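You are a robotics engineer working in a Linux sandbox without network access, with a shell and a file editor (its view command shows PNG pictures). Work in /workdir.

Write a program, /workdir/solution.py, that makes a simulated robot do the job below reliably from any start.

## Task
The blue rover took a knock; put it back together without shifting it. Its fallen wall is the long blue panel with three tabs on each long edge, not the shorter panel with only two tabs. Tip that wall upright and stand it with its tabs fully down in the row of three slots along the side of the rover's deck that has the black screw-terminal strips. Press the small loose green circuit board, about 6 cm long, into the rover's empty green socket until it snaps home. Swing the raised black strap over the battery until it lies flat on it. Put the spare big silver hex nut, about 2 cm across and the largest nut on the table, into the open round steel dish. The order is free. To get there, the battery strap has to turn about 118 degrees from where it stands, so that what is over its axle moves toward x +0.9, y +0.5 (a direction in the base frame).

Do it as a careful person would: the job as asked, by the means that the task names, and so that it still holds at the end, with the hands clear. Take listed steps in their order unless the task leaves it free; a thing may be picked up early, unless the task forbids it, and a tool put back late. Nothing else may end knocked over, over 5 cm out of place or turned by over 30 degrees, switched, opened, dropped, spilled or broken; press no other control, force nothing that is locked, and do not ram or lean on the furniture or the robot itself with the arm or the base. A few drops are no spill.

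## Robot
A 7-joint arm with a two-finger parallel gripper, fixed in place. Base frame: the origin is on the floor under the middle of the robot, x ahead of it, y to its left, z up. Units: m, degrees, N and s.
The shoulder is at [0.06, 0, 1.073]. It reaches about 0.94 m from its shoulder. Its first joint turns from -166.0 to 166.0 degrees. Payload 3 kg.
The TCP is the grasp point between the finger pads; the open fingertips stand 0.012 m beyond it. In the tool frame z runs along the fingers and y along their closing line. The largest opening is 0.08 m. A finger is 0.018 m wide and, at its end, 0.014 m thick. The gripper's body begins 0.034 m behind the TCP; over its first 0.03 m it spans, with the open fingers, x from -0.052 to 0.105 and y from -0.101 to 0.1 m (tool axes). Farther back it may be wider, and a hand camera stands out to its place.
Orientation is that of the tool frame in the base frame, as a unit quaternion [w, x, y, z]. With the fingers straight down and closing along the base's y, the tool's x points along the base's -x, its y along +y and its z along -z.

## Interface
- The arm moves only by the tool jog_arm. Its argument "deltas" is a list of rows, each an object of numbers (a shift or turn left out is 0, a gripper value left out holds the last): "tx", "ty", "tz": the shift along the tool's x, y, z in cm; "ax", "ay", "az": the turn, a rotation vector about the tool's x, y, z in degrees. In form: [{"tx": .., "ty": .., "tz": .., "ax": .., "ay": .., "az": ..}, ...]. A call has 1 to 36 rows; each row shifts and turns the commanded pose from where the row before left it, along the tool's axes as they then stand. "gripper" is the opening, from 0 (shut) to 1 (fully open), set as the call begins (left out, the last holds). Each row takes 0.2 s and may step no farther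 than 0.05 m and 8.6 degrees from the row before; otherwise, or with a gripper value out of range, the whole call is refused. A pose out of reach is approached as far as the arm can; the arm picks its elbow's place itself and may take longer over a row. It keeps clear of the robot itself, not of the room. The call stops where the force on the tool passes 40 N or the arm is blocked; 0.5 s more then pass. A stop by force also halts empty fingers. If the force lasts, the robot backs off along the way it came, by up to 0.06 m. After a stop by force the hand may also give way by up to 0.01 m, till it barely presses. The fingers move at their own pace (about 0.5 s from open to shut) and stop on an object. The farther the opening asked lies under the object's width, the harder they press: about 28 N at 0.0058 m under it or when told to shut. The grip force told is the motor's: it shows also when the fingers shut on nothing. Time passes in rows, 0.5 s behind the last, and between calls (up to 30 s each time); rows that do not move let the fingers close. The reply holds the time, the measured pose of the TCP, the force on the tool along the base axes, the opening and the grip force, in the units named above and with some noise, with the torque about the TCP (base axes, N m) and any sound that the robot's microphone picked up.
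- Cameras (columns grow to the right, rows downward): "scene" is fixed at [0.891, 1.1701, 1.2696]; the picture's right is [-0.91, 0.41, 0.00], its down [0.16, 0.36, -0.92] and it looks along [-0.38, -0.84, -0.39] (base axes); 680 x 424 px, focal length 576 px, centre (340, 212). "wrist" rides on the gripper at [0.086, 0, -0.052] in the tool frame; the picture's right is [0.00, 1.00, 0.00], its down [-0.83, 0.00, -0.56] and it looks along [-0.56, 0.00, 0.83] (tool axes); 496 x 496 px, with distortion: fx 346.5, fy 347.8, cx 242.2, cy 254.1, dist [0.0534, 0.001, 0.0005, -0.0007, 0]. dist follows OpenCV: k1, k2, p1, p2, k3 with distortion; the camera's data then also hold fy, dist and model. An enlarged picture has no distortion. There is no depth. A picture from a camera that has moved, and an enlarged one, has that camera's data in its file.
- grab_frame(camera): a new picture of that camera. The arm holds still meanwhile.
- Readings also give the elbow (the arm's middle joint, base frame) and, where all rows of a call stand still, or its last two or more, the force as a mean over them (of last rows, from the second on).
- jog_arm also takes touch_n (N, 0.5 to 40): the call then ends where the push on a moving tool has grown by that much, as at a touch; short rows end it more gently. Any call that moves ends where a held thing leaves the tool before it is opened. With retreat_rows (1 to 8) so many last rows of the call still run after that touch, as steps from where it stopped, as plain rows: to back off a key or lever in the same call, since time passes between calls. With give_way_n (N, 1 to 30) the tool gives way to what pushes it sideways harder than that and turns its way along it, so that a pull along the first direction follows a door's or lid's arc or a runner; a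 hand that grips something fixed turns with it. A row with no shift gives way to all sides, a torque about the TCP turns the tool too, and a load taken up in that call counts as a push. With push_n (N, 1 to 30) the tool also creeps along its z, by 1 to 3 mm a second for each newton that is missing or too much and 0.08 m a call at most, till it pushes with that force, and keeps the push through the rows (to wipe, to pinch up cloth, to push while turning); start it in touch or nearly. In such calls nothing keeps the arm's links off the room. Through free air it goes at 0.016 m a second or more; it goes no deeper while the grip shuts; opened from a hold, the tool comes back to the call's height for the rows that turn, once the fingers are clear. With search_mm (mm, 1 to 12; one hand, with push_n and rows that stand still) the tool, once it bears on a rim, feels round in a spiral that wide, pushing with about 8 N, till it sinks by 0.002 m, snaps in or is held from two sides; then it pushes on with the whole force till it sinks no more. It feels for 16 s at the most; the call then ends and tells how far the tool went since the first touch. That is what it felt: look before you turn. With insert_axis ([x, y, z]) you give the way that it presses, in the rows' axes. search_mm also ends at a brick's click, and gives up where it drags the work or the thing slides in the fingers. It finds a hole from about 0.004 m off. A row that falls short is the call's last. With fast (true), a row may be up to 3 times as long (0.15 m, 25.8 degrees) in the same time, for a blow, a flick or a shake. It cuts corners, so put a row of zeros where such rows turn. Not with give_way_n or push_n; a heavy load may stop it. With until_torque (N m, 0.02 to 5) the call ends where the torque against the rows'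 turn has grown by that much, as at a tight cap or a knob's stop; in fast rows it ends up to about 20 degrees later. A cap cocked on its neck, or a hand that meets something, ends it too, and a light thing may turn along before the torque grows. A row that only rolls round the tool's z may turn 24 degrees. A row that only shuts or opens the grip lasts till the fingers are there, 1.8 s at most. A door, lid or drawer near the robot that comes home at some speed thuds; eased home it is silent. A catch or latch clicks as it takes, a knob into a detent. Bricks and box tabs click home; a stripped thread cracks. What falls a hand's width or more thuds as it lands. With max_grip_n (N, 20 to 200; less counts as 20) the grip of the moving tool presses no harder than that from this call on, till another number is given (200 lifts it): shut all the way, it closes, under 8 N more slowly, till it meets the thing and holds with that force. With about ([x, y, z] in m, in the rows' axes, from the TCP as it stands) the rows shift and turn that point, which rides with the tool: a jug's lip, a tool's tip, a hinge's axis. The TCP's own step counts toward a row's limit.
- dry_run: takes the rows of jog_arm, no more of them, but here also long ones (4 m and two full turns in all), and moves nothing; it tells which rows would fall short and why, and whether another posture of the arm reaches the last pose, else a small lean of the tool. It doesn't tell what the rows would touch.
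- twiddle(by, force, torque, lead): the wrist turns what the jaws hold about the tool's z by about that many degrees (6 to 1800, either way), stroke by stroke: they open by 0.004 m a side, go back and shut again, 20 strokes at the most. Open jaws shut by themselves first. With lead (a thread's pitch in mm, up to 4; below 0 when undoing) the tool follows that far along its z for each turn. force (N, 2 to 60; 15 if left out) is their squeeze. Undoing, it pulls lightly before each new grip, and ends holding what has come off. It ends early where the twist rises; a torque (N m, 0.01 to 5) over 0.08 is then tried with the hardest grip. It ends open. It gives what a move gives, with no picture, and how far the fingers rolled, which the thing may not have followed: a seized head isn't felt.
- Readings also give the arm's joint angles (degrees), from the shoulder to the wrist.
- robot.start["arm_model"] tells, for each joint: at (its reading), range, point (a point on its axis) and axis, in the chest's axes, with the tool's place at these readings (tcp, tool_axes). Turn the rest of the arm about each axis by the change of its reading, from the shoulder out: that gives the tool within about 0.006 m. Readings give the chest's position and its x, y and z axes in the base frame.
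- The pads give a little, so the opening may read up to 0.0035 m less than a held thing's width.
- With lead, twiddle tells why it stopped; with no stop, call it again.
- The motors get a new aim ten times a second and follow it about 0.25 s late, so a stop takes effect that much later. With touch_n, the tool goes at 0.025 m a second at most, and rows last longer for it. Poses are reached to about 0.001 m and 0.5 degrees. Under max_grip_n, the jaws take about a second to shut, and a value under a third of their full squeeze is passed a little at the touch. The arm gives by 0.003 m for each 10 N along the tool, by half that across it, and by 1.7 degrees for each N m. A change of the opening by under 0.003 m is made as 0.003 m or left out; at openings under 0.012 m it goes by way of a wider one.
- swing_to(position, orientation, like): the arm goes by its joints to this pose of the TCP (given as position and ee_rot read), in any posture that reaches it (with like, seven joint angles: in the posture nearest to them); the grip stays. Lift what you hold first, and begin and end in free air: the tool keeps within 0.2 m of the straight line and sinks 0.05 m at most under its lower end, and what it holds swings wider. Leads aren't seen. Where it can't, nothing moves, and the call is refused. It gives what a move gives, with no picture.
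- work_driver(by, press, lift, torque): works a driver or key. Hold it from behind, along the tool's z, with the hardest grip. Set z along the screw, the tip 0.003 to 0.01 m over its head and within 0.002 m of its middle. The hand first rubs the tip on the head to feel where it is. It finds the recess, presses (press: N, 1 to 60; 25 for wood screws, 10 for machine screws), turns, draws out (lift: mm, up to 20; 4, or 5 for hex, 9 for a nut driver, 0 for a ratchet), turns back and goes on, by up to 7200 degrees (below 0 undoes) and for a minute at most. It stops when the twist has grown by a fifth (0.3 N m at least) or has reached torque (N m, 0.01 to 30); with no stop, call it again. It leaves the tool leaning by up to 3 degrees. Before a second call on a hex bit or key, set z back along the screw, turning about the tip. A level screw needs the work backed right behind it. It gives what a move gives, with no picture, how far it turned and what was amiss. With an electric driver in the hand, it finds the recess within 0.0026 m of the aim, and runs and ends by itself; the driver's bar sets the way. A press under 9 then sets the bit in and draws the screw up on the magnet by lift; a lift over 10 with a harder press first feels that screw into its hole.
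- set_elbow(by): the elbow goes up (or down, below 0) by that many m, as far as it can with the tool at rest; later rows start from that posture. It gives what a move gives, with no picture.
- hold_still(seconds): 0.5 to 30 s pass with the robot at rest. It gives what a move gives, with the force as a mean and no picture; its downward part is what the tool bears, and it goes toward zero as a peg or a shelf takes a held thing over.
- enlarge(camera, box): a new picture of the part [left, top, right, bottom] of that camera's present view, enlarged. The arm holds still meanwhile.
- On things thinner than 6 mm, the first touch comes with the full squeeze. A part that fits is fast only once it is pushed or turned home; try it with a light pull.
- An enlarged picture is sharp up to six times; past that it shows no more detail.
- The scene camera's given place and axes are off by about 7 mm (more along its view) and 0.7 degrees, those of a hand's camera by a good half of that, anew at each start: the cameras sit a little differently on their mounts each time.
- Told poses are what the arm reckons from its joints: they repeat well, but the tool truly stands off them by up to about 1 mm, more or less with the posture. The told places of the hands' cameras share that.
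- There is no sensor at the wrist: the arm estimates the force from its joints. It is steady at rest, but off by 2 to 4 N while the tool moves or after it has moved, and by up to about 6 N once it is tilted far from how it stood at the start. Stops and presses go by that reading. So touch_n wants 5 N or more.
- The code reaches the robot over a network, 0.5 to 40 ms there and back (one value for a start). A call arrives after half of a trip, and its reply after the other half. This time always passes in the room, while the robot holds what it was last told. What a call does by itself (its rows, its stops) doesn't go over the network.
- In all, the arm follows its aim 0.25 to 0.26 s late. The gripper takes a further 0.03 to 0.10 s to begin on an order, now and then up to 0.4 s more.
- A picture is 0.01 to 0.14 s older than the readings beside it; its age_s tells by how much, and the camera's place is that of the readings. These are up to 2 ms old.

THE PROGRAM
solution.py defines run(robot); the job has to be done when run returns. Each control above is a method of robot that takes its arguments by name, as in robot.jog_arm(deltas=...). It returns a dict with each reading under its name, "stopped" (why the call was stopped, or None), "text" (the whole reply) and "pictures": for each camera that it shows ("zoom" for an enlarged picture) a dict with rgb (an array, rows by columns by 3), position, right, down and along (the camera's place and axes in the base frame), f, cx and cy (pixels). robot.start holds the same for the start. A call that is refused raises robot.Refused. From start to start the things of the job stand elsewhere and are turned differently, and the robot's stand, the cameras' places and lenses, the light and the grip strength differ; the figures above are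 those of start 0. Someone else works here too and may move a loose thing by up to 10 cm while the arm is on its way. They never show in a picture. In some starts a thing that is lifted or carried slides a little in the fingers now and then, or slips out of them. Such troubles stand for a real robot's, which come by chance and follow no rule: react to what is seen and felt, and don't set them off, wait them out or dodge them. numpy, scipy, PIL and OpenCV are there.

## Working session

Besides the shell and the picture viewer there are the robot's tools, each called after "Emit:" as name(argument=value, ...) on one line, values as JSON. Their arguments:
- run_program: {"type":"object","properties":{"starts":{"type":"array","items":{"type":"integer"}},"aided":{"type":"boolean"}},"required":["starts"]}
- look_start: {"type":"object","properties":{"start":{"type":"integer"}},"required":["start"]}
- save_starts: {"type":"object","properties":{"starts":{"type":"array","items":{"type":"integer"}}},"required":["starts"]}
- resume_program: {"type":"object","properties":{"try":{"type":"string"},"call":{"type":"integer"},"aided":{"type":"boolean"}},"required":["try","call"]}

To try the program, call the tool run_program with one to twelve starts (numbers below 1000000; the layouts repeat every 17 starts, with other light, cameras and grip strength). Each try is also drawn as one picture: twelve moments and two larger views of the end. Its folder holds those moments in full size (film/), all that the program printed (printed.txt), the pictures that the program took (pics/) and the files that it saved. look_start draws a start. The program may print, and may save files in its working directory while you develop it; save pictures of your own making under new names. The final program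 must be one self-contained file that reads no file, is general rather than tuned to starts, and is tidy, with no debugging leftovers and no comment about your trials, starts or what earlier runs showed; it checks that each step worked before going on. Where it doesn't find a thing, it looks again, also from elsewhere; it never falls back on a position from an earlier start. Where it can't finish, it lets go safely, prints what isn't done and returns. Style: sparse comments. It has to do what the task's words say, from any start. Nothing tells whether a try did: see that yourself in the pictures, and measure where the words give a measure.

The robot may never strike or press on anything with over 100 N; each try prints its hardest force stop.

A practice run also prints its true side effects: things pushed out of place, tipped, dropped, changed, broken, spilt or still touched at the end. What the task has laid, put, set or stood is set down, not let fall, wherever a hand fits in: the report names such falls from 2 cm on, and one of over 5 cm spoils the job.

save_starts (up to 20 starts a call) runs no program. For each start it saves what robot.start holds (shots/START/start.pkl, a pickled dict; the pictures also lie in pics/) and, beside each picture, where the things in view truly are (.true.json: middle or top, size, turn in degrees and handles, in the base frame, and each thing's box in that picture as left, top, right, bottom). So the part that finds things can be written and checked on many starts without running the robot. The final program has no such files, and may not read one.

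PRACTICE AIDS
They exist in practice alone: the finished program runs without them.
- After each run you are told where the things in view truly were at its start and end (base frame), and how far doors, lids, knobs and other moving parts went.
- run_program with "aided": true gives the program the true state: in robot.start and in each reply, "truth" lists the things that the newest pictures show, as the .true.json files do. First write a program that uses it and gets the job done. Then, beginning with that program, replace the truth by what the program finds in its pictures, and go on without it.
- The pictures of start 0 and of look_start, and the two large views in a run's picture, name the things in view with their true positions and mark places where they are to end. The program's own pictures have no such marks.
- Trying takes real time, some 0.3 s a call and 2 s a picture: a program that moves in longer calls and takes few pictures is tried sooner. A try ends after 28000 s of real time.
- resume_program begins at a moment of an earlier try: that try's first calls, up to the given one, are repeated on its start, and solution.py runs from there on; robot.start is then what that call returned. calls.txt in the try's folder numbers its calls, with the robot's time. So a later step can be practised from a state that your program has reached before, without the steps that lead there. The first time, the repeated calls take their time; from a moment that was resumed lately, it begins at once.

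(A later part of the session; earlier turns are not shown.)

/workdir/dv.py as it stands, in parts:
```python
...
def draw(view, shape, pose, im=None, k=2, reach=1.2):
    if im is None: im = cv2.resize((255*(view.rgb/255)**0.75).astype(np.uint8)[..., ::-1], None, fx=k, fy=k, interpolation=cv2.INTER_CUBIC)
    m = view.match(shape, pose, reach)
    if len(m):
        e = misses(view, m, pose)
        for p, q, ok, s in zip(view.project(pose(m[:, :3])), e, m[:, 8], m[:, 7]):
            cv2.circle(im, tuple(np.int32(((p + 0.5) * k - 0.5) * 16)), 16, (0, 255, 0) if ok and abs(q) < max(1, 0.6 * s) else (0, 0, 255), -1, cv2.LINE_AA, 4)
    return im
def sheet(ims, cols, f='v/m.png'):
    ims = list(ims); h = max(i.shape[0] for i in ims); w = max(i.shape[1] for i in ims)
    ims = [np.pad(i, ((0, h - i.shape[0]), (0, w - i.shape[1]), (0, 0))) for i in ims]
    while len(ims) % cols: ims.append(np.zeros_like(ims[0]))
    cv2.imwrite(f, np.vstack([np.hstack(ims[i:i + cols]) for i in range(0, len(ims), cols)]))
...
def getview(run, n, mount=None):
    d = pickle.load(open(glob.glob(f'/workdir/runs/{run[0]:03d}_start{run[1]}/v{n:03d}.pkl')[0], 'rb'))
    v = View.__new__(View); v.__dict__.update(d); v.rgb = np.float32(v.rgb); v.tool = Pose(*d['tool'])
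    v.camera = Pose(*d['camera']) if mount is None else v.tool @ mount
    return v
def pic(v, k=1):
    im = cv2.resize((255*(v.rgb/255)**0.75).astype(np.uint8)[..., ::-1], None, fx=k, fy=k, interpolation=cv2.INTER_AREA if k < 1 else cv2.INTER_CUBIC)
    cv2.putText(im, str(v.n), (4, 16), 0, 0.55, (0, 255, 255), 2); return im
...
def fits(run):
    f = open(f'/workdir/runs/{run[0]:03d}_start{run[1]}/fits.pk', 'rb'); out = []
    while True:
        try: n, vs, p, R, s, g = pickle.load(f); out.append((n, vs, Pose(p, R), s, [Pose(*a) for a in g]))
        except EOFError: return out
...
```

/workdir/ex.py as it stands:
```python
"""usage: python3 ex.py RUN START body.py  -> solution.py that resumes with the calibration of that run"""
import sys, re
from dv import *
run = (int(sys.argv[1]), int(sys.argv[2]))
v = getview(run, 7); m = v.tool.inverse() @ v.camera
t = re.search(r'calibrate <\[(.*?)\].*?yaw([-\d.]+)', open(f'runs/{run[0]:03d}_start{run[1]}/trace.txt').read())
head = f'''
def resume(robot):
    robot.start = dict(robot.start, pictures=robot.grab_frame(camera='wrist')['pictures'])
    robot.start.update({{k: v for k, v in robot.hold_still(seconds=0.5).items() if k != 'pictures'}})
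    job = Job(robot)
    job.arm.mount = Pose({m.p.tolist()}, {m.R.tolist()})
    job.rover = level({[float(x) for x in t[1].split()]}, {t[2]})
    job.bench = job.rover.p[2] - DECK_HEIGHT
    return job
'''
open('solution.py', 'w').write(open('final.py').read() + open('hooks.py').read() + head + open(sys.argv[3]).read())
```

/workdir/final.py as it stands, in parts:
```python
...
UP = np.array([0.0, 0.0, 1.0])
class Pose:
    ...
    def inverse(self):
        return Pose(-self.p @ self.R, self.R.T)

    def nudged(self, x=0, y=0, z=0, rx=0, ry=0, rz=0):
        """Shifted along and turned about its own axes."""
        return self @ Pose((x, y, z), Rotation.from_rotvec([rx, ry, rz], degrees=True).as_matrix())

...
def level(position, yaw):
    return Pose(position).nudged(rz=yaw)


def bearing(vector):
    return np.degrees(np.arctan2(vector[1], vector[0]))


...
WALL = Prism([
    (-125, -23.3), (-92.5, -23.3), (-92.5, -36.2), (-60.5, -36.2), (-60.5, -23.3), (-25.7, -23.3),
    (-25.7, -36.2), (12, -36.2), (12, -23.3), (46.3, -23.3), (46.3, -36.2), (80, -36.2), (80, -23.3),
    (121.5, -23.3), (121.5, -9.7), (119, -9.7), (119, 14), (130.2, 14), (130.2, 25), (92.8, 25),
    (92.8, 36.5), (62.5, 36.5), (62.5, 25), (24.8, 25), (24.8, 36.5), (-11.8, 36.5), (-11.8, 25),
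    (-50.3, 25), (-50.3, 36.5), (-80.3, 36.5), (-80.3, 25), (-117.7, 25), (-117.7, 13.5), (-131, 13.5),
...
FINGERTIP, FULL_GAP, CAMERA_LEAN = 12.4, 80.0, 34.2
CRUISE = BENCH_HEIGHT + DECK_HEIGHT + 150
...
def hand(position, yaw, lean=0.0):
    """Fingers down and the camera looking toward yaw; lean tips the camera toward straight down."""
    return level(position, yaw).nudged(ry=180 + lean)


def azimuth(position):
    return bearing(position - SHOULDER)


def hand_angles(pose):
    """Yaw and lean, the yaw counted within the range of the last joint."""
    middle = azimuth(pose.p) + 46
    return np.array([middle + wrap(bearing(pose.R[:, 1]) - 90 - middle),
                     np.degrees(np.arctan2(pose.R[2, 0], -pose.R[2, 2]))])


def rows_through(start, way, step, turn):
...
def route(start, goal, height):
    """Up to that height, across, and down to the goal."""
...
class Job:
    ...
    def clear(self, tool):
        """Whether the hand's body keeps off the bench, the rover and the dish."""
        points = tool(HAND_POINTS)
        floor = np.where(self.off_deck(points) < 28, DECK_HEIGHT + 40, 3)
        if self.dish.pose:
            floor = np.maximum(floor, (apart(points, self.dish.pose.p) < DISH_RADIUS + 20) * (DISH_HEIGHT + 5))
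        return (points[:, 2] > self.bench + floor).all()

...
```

```bash
cd /workdir && for s in 13 20; do echo == $s; awk '/strap_is_flat.*True/{f=1} /seat_board/{f=0} f' runs/024_start$s/trace.txt | grep -v " rub \|wall_is_home\|grip (80" | cut -c1-185 | head -40; done; echo == 19;  awk '/wall_is_home/{f=1} f' runs/024_start19/trace.txt | grep  "locate\|in_hand\|feel_to\|settle\|take\|measure" | cut -c1-175; grep -c " rub " runs/024_start*/trace.txt; grep "locate wall" runs/024_start21/trace.txt
```

```text
== 13
v6 strap_is_flat () -> True
   fit dish v8 0.97 <[402.18 728.52 739.38] z[0. 0. 1.] yaw-0.17>
v8 locate dish <[402.18 728.52 739.38] z[0. 0. 1.] yaw-0.17> rel [134.85 438.57 -85.  ]
   fit nut v9 0.34 <[378.29 738.33 750.38] z[0. 0. 1.] yaw54.30>
   fit nut v9 0.15 <[420.19 736.69 750.38] z[0. 0. 1.] yaw31.40>
   fit nut v9 0.34 <[401.99 699.08 750.38] z[0. 0. 1.] yaw24.78>
   fit nut v9 0.22 <[378.53 717.47 750.38] z[0. 0. 1.] yaw31.96>
v9 nut_is_in_dish () -> False
   fit nut v11 0.31 <[576.58 876.1  743.38] z[0. 0. 1.] yaw8.00>
   fit nut v12 0.92 <[402.5  615.62 743.38] z[0. 0. 1.] yaw45.39>
v12 locate nut <[402.5  615.62 743.38] z[0. 0. 1.] yaw45.39> rel [ 77.86 341.11 -81.  ]
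   fit nut v13 0.95 <[403.13 615.63 743.38] z[0. 0. 1.] yaw45.26>
v13 feel_to True err [ 2.32  0.45 -0.52] [-0.14  0.18  0.12] at [402.1 613.5 753. ] F[-0.5  1.3  1.9] gap 27.9 row 33: the force on the tool chan
v13 grip (0) at [402.2 613.5 753. ] F[-0.4  1.2  2. ] gap 15.4 
v13 take (nut) -> <[-2.33  0.    9.61] z[ 0.  0. -1.] yaw-150.12>
   fit dish v14 0.81 <[403.06 727.58 739.38] z[0. 0. 1.] yaw-0.15>
v14 feel_to False err [ 3.81  0.81 -6.22] [ 0.23 -0.11  0.25] at [401.3 724.1 765. ] F[-1.5 -1.9  0.5] gap 15.4 
stow_nut() RAISED Trouble('something is in the way in the dish')
v14 feel_to True err [ 0.16 -0.56  0.1 ] [-0.23  0.11 -0.23] at [402.7 613.2 752.9] F[-1.1 -1.4  2.9] gap 15.4 row 12: the force on the tool chan
v14 grip (22.40) at [402.8 613.2 752.9] F[ 0.  -0.8  2. ] gap 22.6 
   fit dish v16 1.00 <[402.41 729.04 739.38] z[0. 0. 1.] yaw-0.03>
v16 locate dish <[402.41 729.04 739.38] z[0. 0. 1.] yaw-0.03> rel [135.32 438.89 -85.  ]
   fit nut v17 0.16 <[421.91 712.62 750.38] z[0. 0. 1.] yaw10.78>
   fit nut v17 0.22 <[415.9  705.65 750.38] z[0. 0. 1.] yaw-4.68>
   fit nut v17 0.21 <[376.87 722.31 750.38] z[0. 0. 1.] yaw17.34>
   fit nut v17 0.17 <[383.54 712.5  750.38] z[0. 0. 1.] yaw40.98>
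v17 nut_is_in_dish () -> False
   fit nut v19 0.32 <[577.38 877.34 743.38] z[0. 0. 1.] yaw61.21>
   fit nut v20 0.94 <[403.59 615.58 743.38] z[0. 0. 1.] yaw45.53>
v20 locate nut <[403.59 615.58 743.38] z[0. 0. 1.] yaw45.53> rel [ 78.77 340.52 -81.  ]
   fit nut v21 0.91 <[403.66 615.09 743.38] z[0. 0. 1.] yaw45.77>
v21 feel_to True err [ 0.35  0.18 -0.32] [-0.18 -0.14 -0.33] at [403.4 614.8 752.8] F[-0.9 -1.1  2.9] gap 27.8 row 33: the force on the tool chan
v21 grip (0) at [403.4 614.8 752.8] F[-0.5 -0.7  1.9] gap 15.4 
v21 take (nut) -> <[-0.32  0.    9.42] z[-0.  0. -1.] yaw-149.67>
   fit dish v22 0.84 <[405.9  727.05 739.38] z[0. 0. 1.] yaw-0.02>
v22 feel_to True err [ 4.02  1.48 -1.02] [ 0.03 -0.41 -0.25] at [403.5 723.5 759.8] F[-0.5  0.5  1.1] gap 15.4 row 26: the force on the tool chan
v22 grip (22.40) at [403.5 723.5 759.8] F[-0.6  0.5  0.7] gap 22.5 
v22 stow_nut () -> None
   fit dish v24 0.97 <[402.89 726.47 739.38] z[0. 0. 1.] yaw-0.16>
v24 locate dish <[402.89 726.47 739.38] z[0. 0. 1.] yaw-0.16> rel [134.43 436.44 -85.  ]
== 20
v6 strap_is_flat () -> True
   fit dish v8 0.98 <[359.46 649.48 740.04] z[0. 0. 1.] yaw-0.15>
v8 locate dish <[359.46 649.48 740.04] z[0. 0. 1.] yaw-0.15> rel [ 92.34 453.41 -85.  ]
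   fit nut v9 0.26 <[350.05 624.98 751.04] z[0. 0. 1.] yaw20.53>
   fit nut v9 0.21 <[368.57 671.04 751.04] z[0. 0. 1.] yaw7.19>
   fit nut v9 0.23 <[383.3  655.69 751.04] z[0. 0. 1.] yaw17.16>
   fit nut v9 0.22 <[335.22 654.95 751.04] z[0. 0. 1.] yaw41.97>
v9 nut_is_in_dish () -> False
   fit nut v11 0.34 <[583.   807.18 744.04] z[0. 0. 1.] yaw8.96>
   fit nut v12 0.93 <[403.24 544.89 744.04] z[0. 0. 1.] yaw43.15>
v12 locate nut <[403.24 544.89 744.04] z[0. 0. 1.] yaw43.15> rel [ 77.37 341.02 -81.  ]
   fit nut v13 0.05 <[404.05 547.95 744.04] z[0. 0. 1.] yaw43.66>
stow_nut() RAISED Trouble('the nut has left its place')
v13 grip (35.00) at [403.  545.4 798. ] F[0.7 0.1 0.8] gap 35.0 
   fit dish v15 0.75 <[358.77 650.98 740.04] z[0. 0. 1.] yaw0.13>
v15 locate dish <[358.77 650.98 740.04] z[0. 0. 1.] yaw0.13> rel [ 92.51 455.05 -85.  ]
   fit nut v16 0.11 <[344.44 635.24 751.04] z[0. 0. 1.] yaw54.61>
   fit nut v16 0.12 <[338.43 647.06 751.04] z[0. 0. 1.] yaw20.64>
   fit nut v16 0.15 <[372.2  626.77 751.04] z[0. 0. 1.] yaw0.40>
v16 nut_is_in_dish () -> False
   fit nut v18 0.85 <[433.41 631.4  744.04] z[0. 0. 1.] yaw24.72>
v18 locate nut <[433.41 631.4  744.04] z[0. 0. 1.] yaw24.72> rel [147.07 400.48 -81.  ]
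   fit nut v19 0.92 <[433.52 631.47 744.04] z[0. 0. 1.] yaw25.18>
v19 feel_to True err [-0.31  0.84  0.44] [0.1  0.05 0.26] at [433.  632.2 752.7] F[ 0.5 -0.7  0.8] gap 28.0 
v19 grip (0) at [432.8 632.3 752.5] F[ 0.6 -1.   0.4] gap 15.5 
v19 take (nut) -> <[0.26 0.   8.46] z[ 0. -0. -1.] yaw-150.26>
   fit dish v20 0.90 <[358.18 650.16 740.04] z[0. 0. 1.] yaw0.17>
v20 feel_to True err [-1.66  1.01  0.04] [0.1  0.05 0.26] at [358.3 652.1 759.4] F[ 0.3 -0.8  1.5] gap 15.5 row 24: the force on the tool chan
v20 grip (22.50) at [358.3 652.2 759.4] F[ 0.1 -0.4  1.3] gap 22.5 
v20 stow_nut () -> None
   fit dish v22 0.95 <[356.14 652.9  740.04] z[0. 0. 1.] yaw-0.03>
v22 locate dish <[356.14 652.9  740.04] z[0. 0. 1.] yaw-0.03> rel [ 91.21 458.04 -85.  ]
   fit nut v23 0.95 <[356.85 653.09 751.04] z[0. 0. 1.] yaw25.89>
v23 nut_is_in_dish () -> True
   fit rover v24 0.84 <[508.43 211.02 824.71] z[0. 0. 1.] yaw30.30>
v25 measure_rover <[-0.28 -0.31 -0.33] z[0. 0. 1.] yaw-0.00>
   fit board v27 0.84 <[444.83 473.92 740.84] z[0. 0. 1.] yaw-45.04>
v27 locate board <[444.83 473.92 740.84] z[0. 0. 1.] yaw-45.04> rel [ 77.46 258.76 -84.2 ]
v27 board_is_on (<[640.15 340.58 848.41] z[0. 0. 1.] yaw-59.70>) -> False
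   fit board v28 0.86 <[445.69 473.69 740.84] z[0. 0. 1.] yaw-44.97>
== 19
v36 measure_rover <[-0.15 -0.3  -0.25] z[0. 0. 1.] yaw-0.05>
v44 locate wall <[198.46 517.75 746.34] z[0. 0. 1.] yaw119.98> rel [-87.12 324.2  -78.65]
v48 measure_rover <[-0.11 -0.3  -0.32] z[0. 0. 1.] yaw-0.02>
v50 locate wall <[213.77 465.75 746.34] z[0. 0. 1.] yaw118.97> rel [-100.14  271.58  -78.65]
v51 feel_to True err [0.33 0.27 1.32] [ 0.02  0.09 -0.14] at [176.7 452.2 755.6] F[-0.1  0.8  0.5] gap 56.0 
v51 take (wall) -> <[27.17  6.5  30.3 ] z[ 0.57  0.   -0.82] yaw-89.86>
v51 feel_to True err [ 0.68  0.25 -0.63] [0.19 0.08 0.09] at [258.2 497.2 816.5] F[ 0.5 -3.4 -0.5] gap 36.5 row 6: the force on the tool chang
v52 feel_to True err [1.29 0.6  0.49] [ 0.04 -0.16 -0.39] at [253.8 487.7 807.2] F[-1.2  0.   1.4] gap 40.5 
v52 take (wall) -> <[-0.68  0.   31.02] z[-0.01  1.   -0.  ] yaw0.39>
v53 wall_in_hand (<[-0.68  0.   31.02] z[-0.01  1.   -0.  ] yaw0.39>) -> <[ 0.37 -0.99 37.01] z[-0.  1. -0.] yaw0.05>
v53 settle err [-0.    0.23  0.07] [-0.06 -0.1  -0.08]
v53 feel_to True err [-0.    0.23  4.37] [-0.06 -0.1  -0.08] at [439.8 274.5 893.3] F[-0.8  1.  -1.1] gap 12.5 
v53 feel_to False err [-0.14 -0.55 -7.03] [-0.21 -0.14 -0.08] at [440.2 274.9 892. ] F[-0.1 -0.2 -0.3] gap 12.5 row 4: the force on the tool chang
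v53 feel_to True err [ 0.43 -0.56  0.2 ] [-0.16 -0.04  0.1 ] at [253.1 487.2 807. ] F[ 0.3 -1.3 -0.3] gap 12.5 row 9: the force on the tool chang
v56 measure_rover <[-0.04 -0.31 -0.26] z[0. 0. 1.] yaw-0.06>
v60 locate wall <[253.25 488.11 776.29] z[0.87 0.49 0.  ] yaw119.03> rel [-54.77 270.96 -48.7 ]
v61 feel_to True err [-0.7  -0.2   0.69] [ 0.1  -0.06  0.03] at [253.2 488.4 807.1] F[ 0.3 -0.1  0.2] gap 39.8 
v61 take (wall) -> <[ 0.78  0.   30.91] z[-0. -1.  0.] yaw179.97>
v62 wall_in_hand (<[ 0.78  0.   30.91] z[-0. -1.  0.] yaw179.97>) -> <[ 0.97 -0.53 33.78] z[ 0. -1.  0.] yaw-179.91>
v62 settle err [ 0.05 -0.28 -0.38] [0.   0.   0.18]
v62 feel_to True err [-0.49  0.45  2.42] [0.   0.   0.18] at [442.1 275.3 892.1] F[ 0.3 -1.1  1. ] gap 12.5 row 6: the force on the tool chang
v62 feel_to True err [-0.51  0.28  2.12] [-0.06 -0.1  -0.33] at [441.3 275.  879.7] F[-0.3 -0.2 -1.7] gap 12.5 
runs/024_start10/trace.txt:0
runs/024_start11/trace.txt:0
runs/024_start12/trace.txt:0
runs/024_start13/trace.txt:0
runs/024_start14/trace.txt:0
runs/024_start15/trace.txt:0
runs/024_start16/trace.txt:0
runs/024_start17/trace.txt:23
runs/024_start18/trace.txt:0
runs/024_start19/trace.txt:2
runs/024_start20/trace.txt:0
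runs/024_start21/trace.txt:3
v33 locate wall <[269.99 447.13 746.57] z[0. 0. 1.] yaw120.14> rel [-85.71 324.83 -78.65]
v39 locate wall <[297.92 365.26 746.57] z[0. 0. 1.] yaw120.86> rel [-103.17  240.1   -78.65]
```

```bash
cd /workdir && grep -A3 "wall_in_hand" runs/024_start17/trace.txt | cut -c1-170;  grep " rub " runs/024_start17/trace.txt | tail -3; grep "wall_in_hand" runs/024_start{10,12,13,14,15,16,20,21}/trace.txt | cut -c1-170; python3 -c "
from dv import *
ims=[]
for run,n in (((24,19),53),((24,19),62),((24,18),47),((24,17),None)):
    F=fits(run)
    if n is None: n=[f for f in F if f[0]=='wall' and len(f[4])==6][0][1][0]
    v=getview(run,n); im=pic(v,0.9)
    for name,vs,p,s,g in F:
        if n in vs: draw(v,WALL,p,im,0.9)
    ims.append(im)
sheet(ims,4)"
```

```text
v37 wall_in_hand (<[ 0.56  0.   31.46] z[ 0.01 -1.   -0.  ] yaw-179.64>) -> <[ 1.78 -0.04 31.95] z[ 0.01 -1.   -0.  ] yaw-179.52>
v37 settle err [0.38 0.27 0.03] [ 0.34 -0.33 -0.08]
v37 feel_to True err [ 0.4   0.63 -0.07] [ 0.26 -0.01 -0.08] at [512.5 275.6 892.8] F[-0.7 -0.8  1.4] gap 12.5 row 5: the force on the tool chang
v37 rub at [512.5 274.9 892.7] F[-1.2  0.5  3.8] gap 12.5 
v37 rub at [513.3 275.3 892.9] F[-1.9  3.7  3.6] gap 12.5 
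v37 rub at [512.9 275.1 892.8] F[-0.2  3.4  2.7] gap 12.5 
v37 rub at [512.  273.9 890. ] F[1.5 3.8 0. ] gap 12.5 
runs/024_start10/trace.txt:v39 wall_in_hand (<[-0.52 -0.   30.87] z[-0. -1.  0.] yaw179.97>) -> <[ 0.14 -0.03 31.52] z[-0. -1.  0.] yaw179.94>
runs/024_start12/trace.txt:v45 wall_in_hand (<[ 0.26  0.   30.68] z[ 0.01 -1.   -0.  ] yaw-179.70>) -> <[ 1.14 -0.31 31.34] z[-0. -1. -0.] yaw179.88>
runs/024_start13/trace.txt:v50 wall_in_hand (<[-1.63  0.   31.01] z[-0. -1.  0.] yaw179.94>) -> <[-1.01 -0.38 31.43] z[-0. -1.  0.] yaw179.88>
runs/024_start14/trace.txt:v45 wall_in_hand (<[-0.41  0.   30.84] z[-0. -1.  0.] yaw179.73>) -> <[-0.2   0.23 31.34] z[ 0. -1.  0.] yaw-179.87>
runs/024_start15/trace.txt:v43 wall_in_hand (<[-0.68  0.   31.89] z[-0. -1.  0.] yaw179.90>) -> <[ 0.1  -0.18 32.48] z[-0. -1.  0.] yaw179.93>
runs/024_start16/trace.txt:v39 wall_in_hand (<[-0.79  0.   30.65] z[ 0. -1. -0.] yaw-179.94>) -> <[ 0.08 -0.06 31.08] z[-0. -1. -0.] yaw179.92>
runs/024_start20/trace.txt:v53 wall_in_hand (<[ 0.8  -0.   31.86] z[-0. -1.  0.] yaw179.92>) -> <[ 1.24  0.07 32.97] z[-0. -1.  0.] yaw179.86>
runs/024_start21/trace.txt:v42 wall_in_hand (<[ 0.34  0.   30.67] z[-0.  1.  0.] yaw0.11>) -> <[ 1.29 -0.36 31.73] z[0.   1.   0.01] yaw-0.25>
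```

View /workdir/v/m.png

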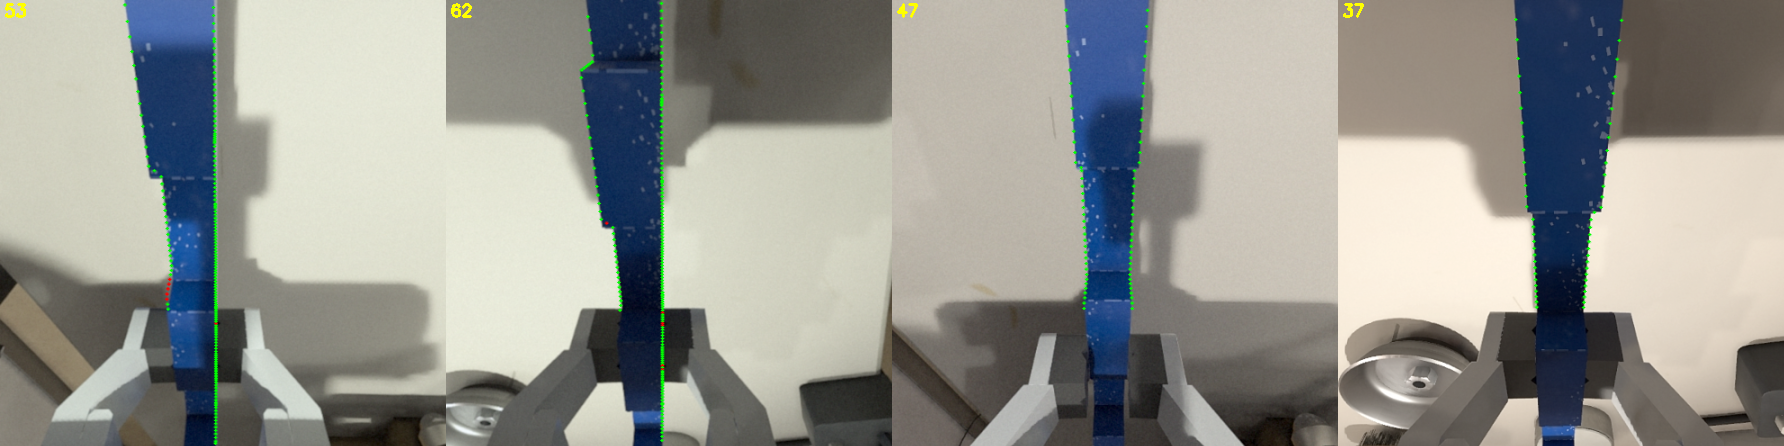

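```bash
cd /workdir && python3 -c "
from dv import *
ims=[]
for s in (10,12,13,14,15,16,17,19,20,21):
    run=(24,s); F=fits(run); name,vs,p,sc,g=F[-1]
    d=g[0].inverse()@p; print(s,vs,round(sc,2),d.p,d.twist)
    if s in (10,19):
        for n in vs:
            v=getview(run,n); ims.append(draw(v,WALL,p,pic(v,0.9),0.9))
sheet(ims,4)"
```

```text
10 [40, 41] 0.53 [-0.94  0.06 -0.24] [-0.5   0.09 -0.15]
12 [46, 47] 0.57 [-0.67  0.4  -0.44] [-0.49 -0.13 -0.08]
13 [51, 52] 0.55 [-0.44  0.8  -0.38] [-0.64 -0.08  0.02]
14 [46, 47] 0.56 [ 0.52  0.08 -0.51] [-0.37 -0.18  0.08]
15 [44, 45] 0.57 [0.48 0.35 0.01] [-0.59 -0.04  0.06]
16 [40, 41] 0.56 [0.09 0.27 0.15] [-0.14 -0.15  0.05]
17 [38, 39] 0.59 [1.81 0.23 0.65] [0.39 0.04 0.04]
19 [63, 64] 0.56 [ 0.76  0.6  -0.42] [-0.38  0.17 -0.06]
20 [54, 55] 0.55 [ 0.59  0.29 -0.09] [-0.81 -0.16  0.06]
21 [43, 44] 0.54 [-0.42  0.45 -0.19] [ 0.06 -0.71  0.03]
```

View /workdir/v/m.png

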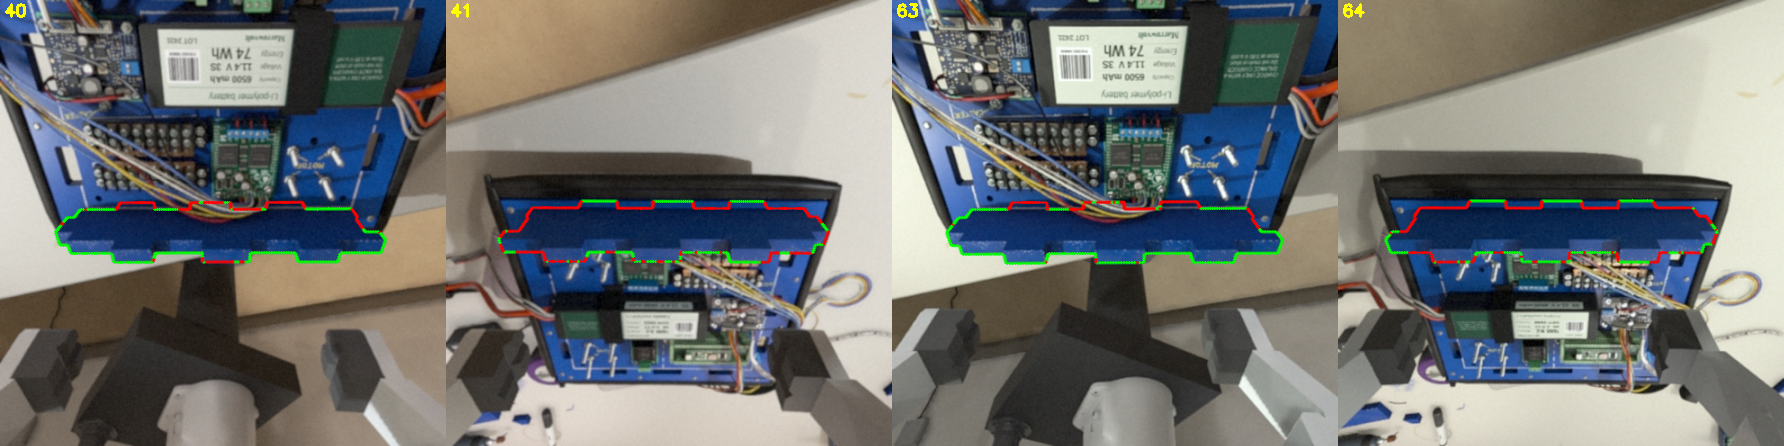

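```bash
cd /workdir && grep -n "dry_run" runs/024_start17/calls.txt | tail -12 | tr '\n' ';'; echo; grep -n -B3 -A1 "no way" runs/024_start17/trace.txt | head -5 | cut -c1-150; sed -n 128,150p runs/024_start17/calls.txt | tr '\n' ';'
```

```text
78:78 100.3 s dry_run;83:83 105.3 s dry_run;106:106 141.2 s dry_run;111:111 144.9 s dry_run;125:125 161.8 s dry_run;131:131 165.4 s dry_run;136:136 170.1 s dry_run;139:139 172.3 s dry_run;145:145 176.8 s dry_run;150:150 180.8 s dry_run;162:162 206.9 s dry_run;163:163 206.9 s dry_run;
52-v27 measure_rover <[ 0.08  0.06 -0.26] z[0. 0. 1.] yaw-0.20>
53-   fit wall v29 0.97 <[268.19 518.   746.58] z[0. 0. 1.] yaw119.91>
54-v29 locate wall <[268.19 518.   746.58] z[0. 0. 1.] yaw119.91> rel [-88.45 324.3  -78.65]
55:tip_wall() RAISED Trouble('there is no way to the wall')
56:stand_wall() RAISED Trouble('there is no way to the wall')
128 165.3 s grab_frame;129 165.3 s enlarge;130 165.4 s enlarge;131 165.4 s dry_run;132 168.9 s jog_arm;133 169.9 s hold_still;134 169.9 s grab_frame;135 170.0 s enlarge;136 170.1 s dry_run;137 170.8 s jog_arm;138 172.3 s jog_arm;139 172.3 s dry_run;140 175.8 s jog_arm;141 176.8 s hold_still;142 176.8 s grab_frame;143 176.8 s enlarge;144 176.8 s enlarge;145 176.8 s dry_run;146 179.6 s jog_arm;147 180.6 s hold_still;148 180.6 s grab_frame;149 180.7 s enlarge;150 180.8 s dry_run;
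```

```bash
cd /workdir && cat > x2.py <<'EOF'
def run(robot):
    j = resume(robot); arm = j.arm
    w = level((268.19, 518, 746.58), 119.91)
    print(robot.hold_still(seconds=0.5)['text'][-330:], hand_angles(arm.aim))
    g = hand(w((6.5, 33.4, 0)), bearing(w.R[:, 1]), 35).nudged(z=-FINGERTIP - 25)
    print(j.clear(g), hand_angles(g), azimuth(g.p))
    for way in (route(arm.aim, g + 30 * UP, CRUISE) + [g],):
        print([hand_angles(p).round() for p in way])
        print(robot.dry_run(deltas=rows_through(arm.aim, way, 2000, 90))['text'][:900])
        print(robot.dry_run(deltas=rows_through(arm.aim, way, 100, 20))['text'][:900])
EOF
python3 ex.py 24 17 x2.py
```

```text
(no output)
```

Emit:
resume_program(try="024_start17", call=135)

```text
start 17: the program ran to its end; ended at 172 s after 5 calls; force stops 0; side effects: none; picture: runs/025_start17/film.png
truly, at the start (base frame, m): slotted wall panel middle [0.269, 0.518, 0.746], turned -60.0 degrees; far deck slots top [0.508, 0.282, 0.812], turned 120.0 degrees; rover chassis middle [0.574, 0.429, 0.805], turned 120.0 degrees; battery strap middle [0.61, 0.269, 0.88], turned to 120.0 degrees (shut -3.0, open 170.0); nut middle [0.403, 0.615, 0.744], turned 135.0 degrees; steel parts dish middle [0.322, 0.7, 0.752], turned -138.0 degrees; work lamp switch middle [0.113, 0.585, 0.774], slid to 0.008 (shut 0.0, open 0.008); work lamp plug middle [-0.002, 0.712, 0.782], turned 135.0 degrees; work lamp cord middle [0.077, 0.701, 0.754]
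truly, at the end (base frame, m): slotted wall panel middle [0.269, 0.518, 0.746], turned -60.0 degrees; far deck slots top [0.508, 0.282, 0.812], turned 120.0 degrees; rover chassis middle [0.575, 0.429, 0.805], turned 120.0 degrees; battery strap middle [0.651, 0.293, 0.852], turned to -0.4 degrees (shut -3.0, open 170.0); nut middle [0.322, 0.698, 0.751], turned 136.0 degrees; steel parts dish middle [0.322, 0.7, 0.752], turned -138.0 degrees; nail brush middle [0.297, 0.806, 0.757], turned -155.0 degrees; wire offcut middle [0.379, 0.786, 0.741], turned -116.0 degrees; alcohol pad tin middle [0.184, 0.721, 0.749], turned 135.0 degrees; brass wool middle [0.17, 0.806, 0.76], slid to -0.0 (shut 0.0, open 0.011); solder reel middle [0.296, 0.918, 0.77], turned 135.0 degrees; brass wool pot middle [0.17, 0.806, 0.752], turned 135.0 degrees; wire offcut middle [0.557, 0.786, 0.741], turned 100.0 degrees; work lamp switch middle [0.113, 0.585, 0.774], slid to 0.008 (shut 0.0, open 0.008); clamped sensor board middle [0.438, 0.933, 0.751], turned 143.0 degrees; soldering iron middle [0.161, 0.911, 0.775], turned 135.0 degrees
truly, parts that move: battery strap turns from -3 (shut) to 170 (open) degrees: 120 at the start, -0.4 to 120 on the way, -0.4 at the end; work lamp switch slides from 0 (shut) to 8 (open) mm: 8 at the start, 8 to 8 on the way, 8 at the end; drive wheel turns from 0 (shut) to 360 (open) degrees: 0 at the start, 0 to 0 on the way, 0 at the end; drive wheel turns from 0 (shut) to 360 (open) degrees: 0 at the start, 0 to 0 on the way, 0 at the end; drive wheel turns from 0 (shut) to 360 (open) degrees: 0 at the start, 0 to 0 on the way, 0 at the end; brass wool slides from 0 (shut) to 11 (open) mm: -0 at the start, -0 to -0 on the way, -0 at the end; glue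 gun trigger slides from 0 (shut) to 8 (open) mm: -0 at the start, -0 to -0 on the way, -0 at the end; glue gun switch slides from 0 (shut) to 8 (open) mm: 0 at the start, 0 to 0 on the way, 0 at the end
73, 0.94, 0.053]
ft_force: [1.1, -2.4, 0.1]
mean force: [1.18, -2.38, 0.11]
ft_torque: [0.09, -0.09, -0.05]
width: 0.08
grasp_force: 0.0
joint angles: [71.9, 49.2, -26.1, 54.6, 51.9, 91.9, 69.0]
elbow: [0.184, 0.2619, 1.2241]
chest position: [0.0001, 0.0002, 1.0729]
chest axes: [[1.0, 0.0, 0.0], [0.0, 1.0, 0.0], [0.0, 0.0, 1.0]] [-20.85  34.18]
True [209.91  35.  ] 72.4028787910578
[array([-21.,  34.]), array([12., 34.]), array([45., 34.]), array([78., 35.]), array([111.,  35.]), array([144.,  35.]), array([177.,  35.]), array([210.,  35.]), array([210.,  35.]), array([210.,  35.])]
would fall short: row 2, 3, 4, 5, 6 (row 2: the arm is stretched; short by 0.007 m and 8.0 degrees; another posture of the arm reaches the last pose)
would fall short: row 3, 4, 5, 6, 7, 8, 9, 10, 11 (row 3: the arm is stretched; short by 0.004 m and 6.0 degrees; another posture of the arm reaches the last pose)
```

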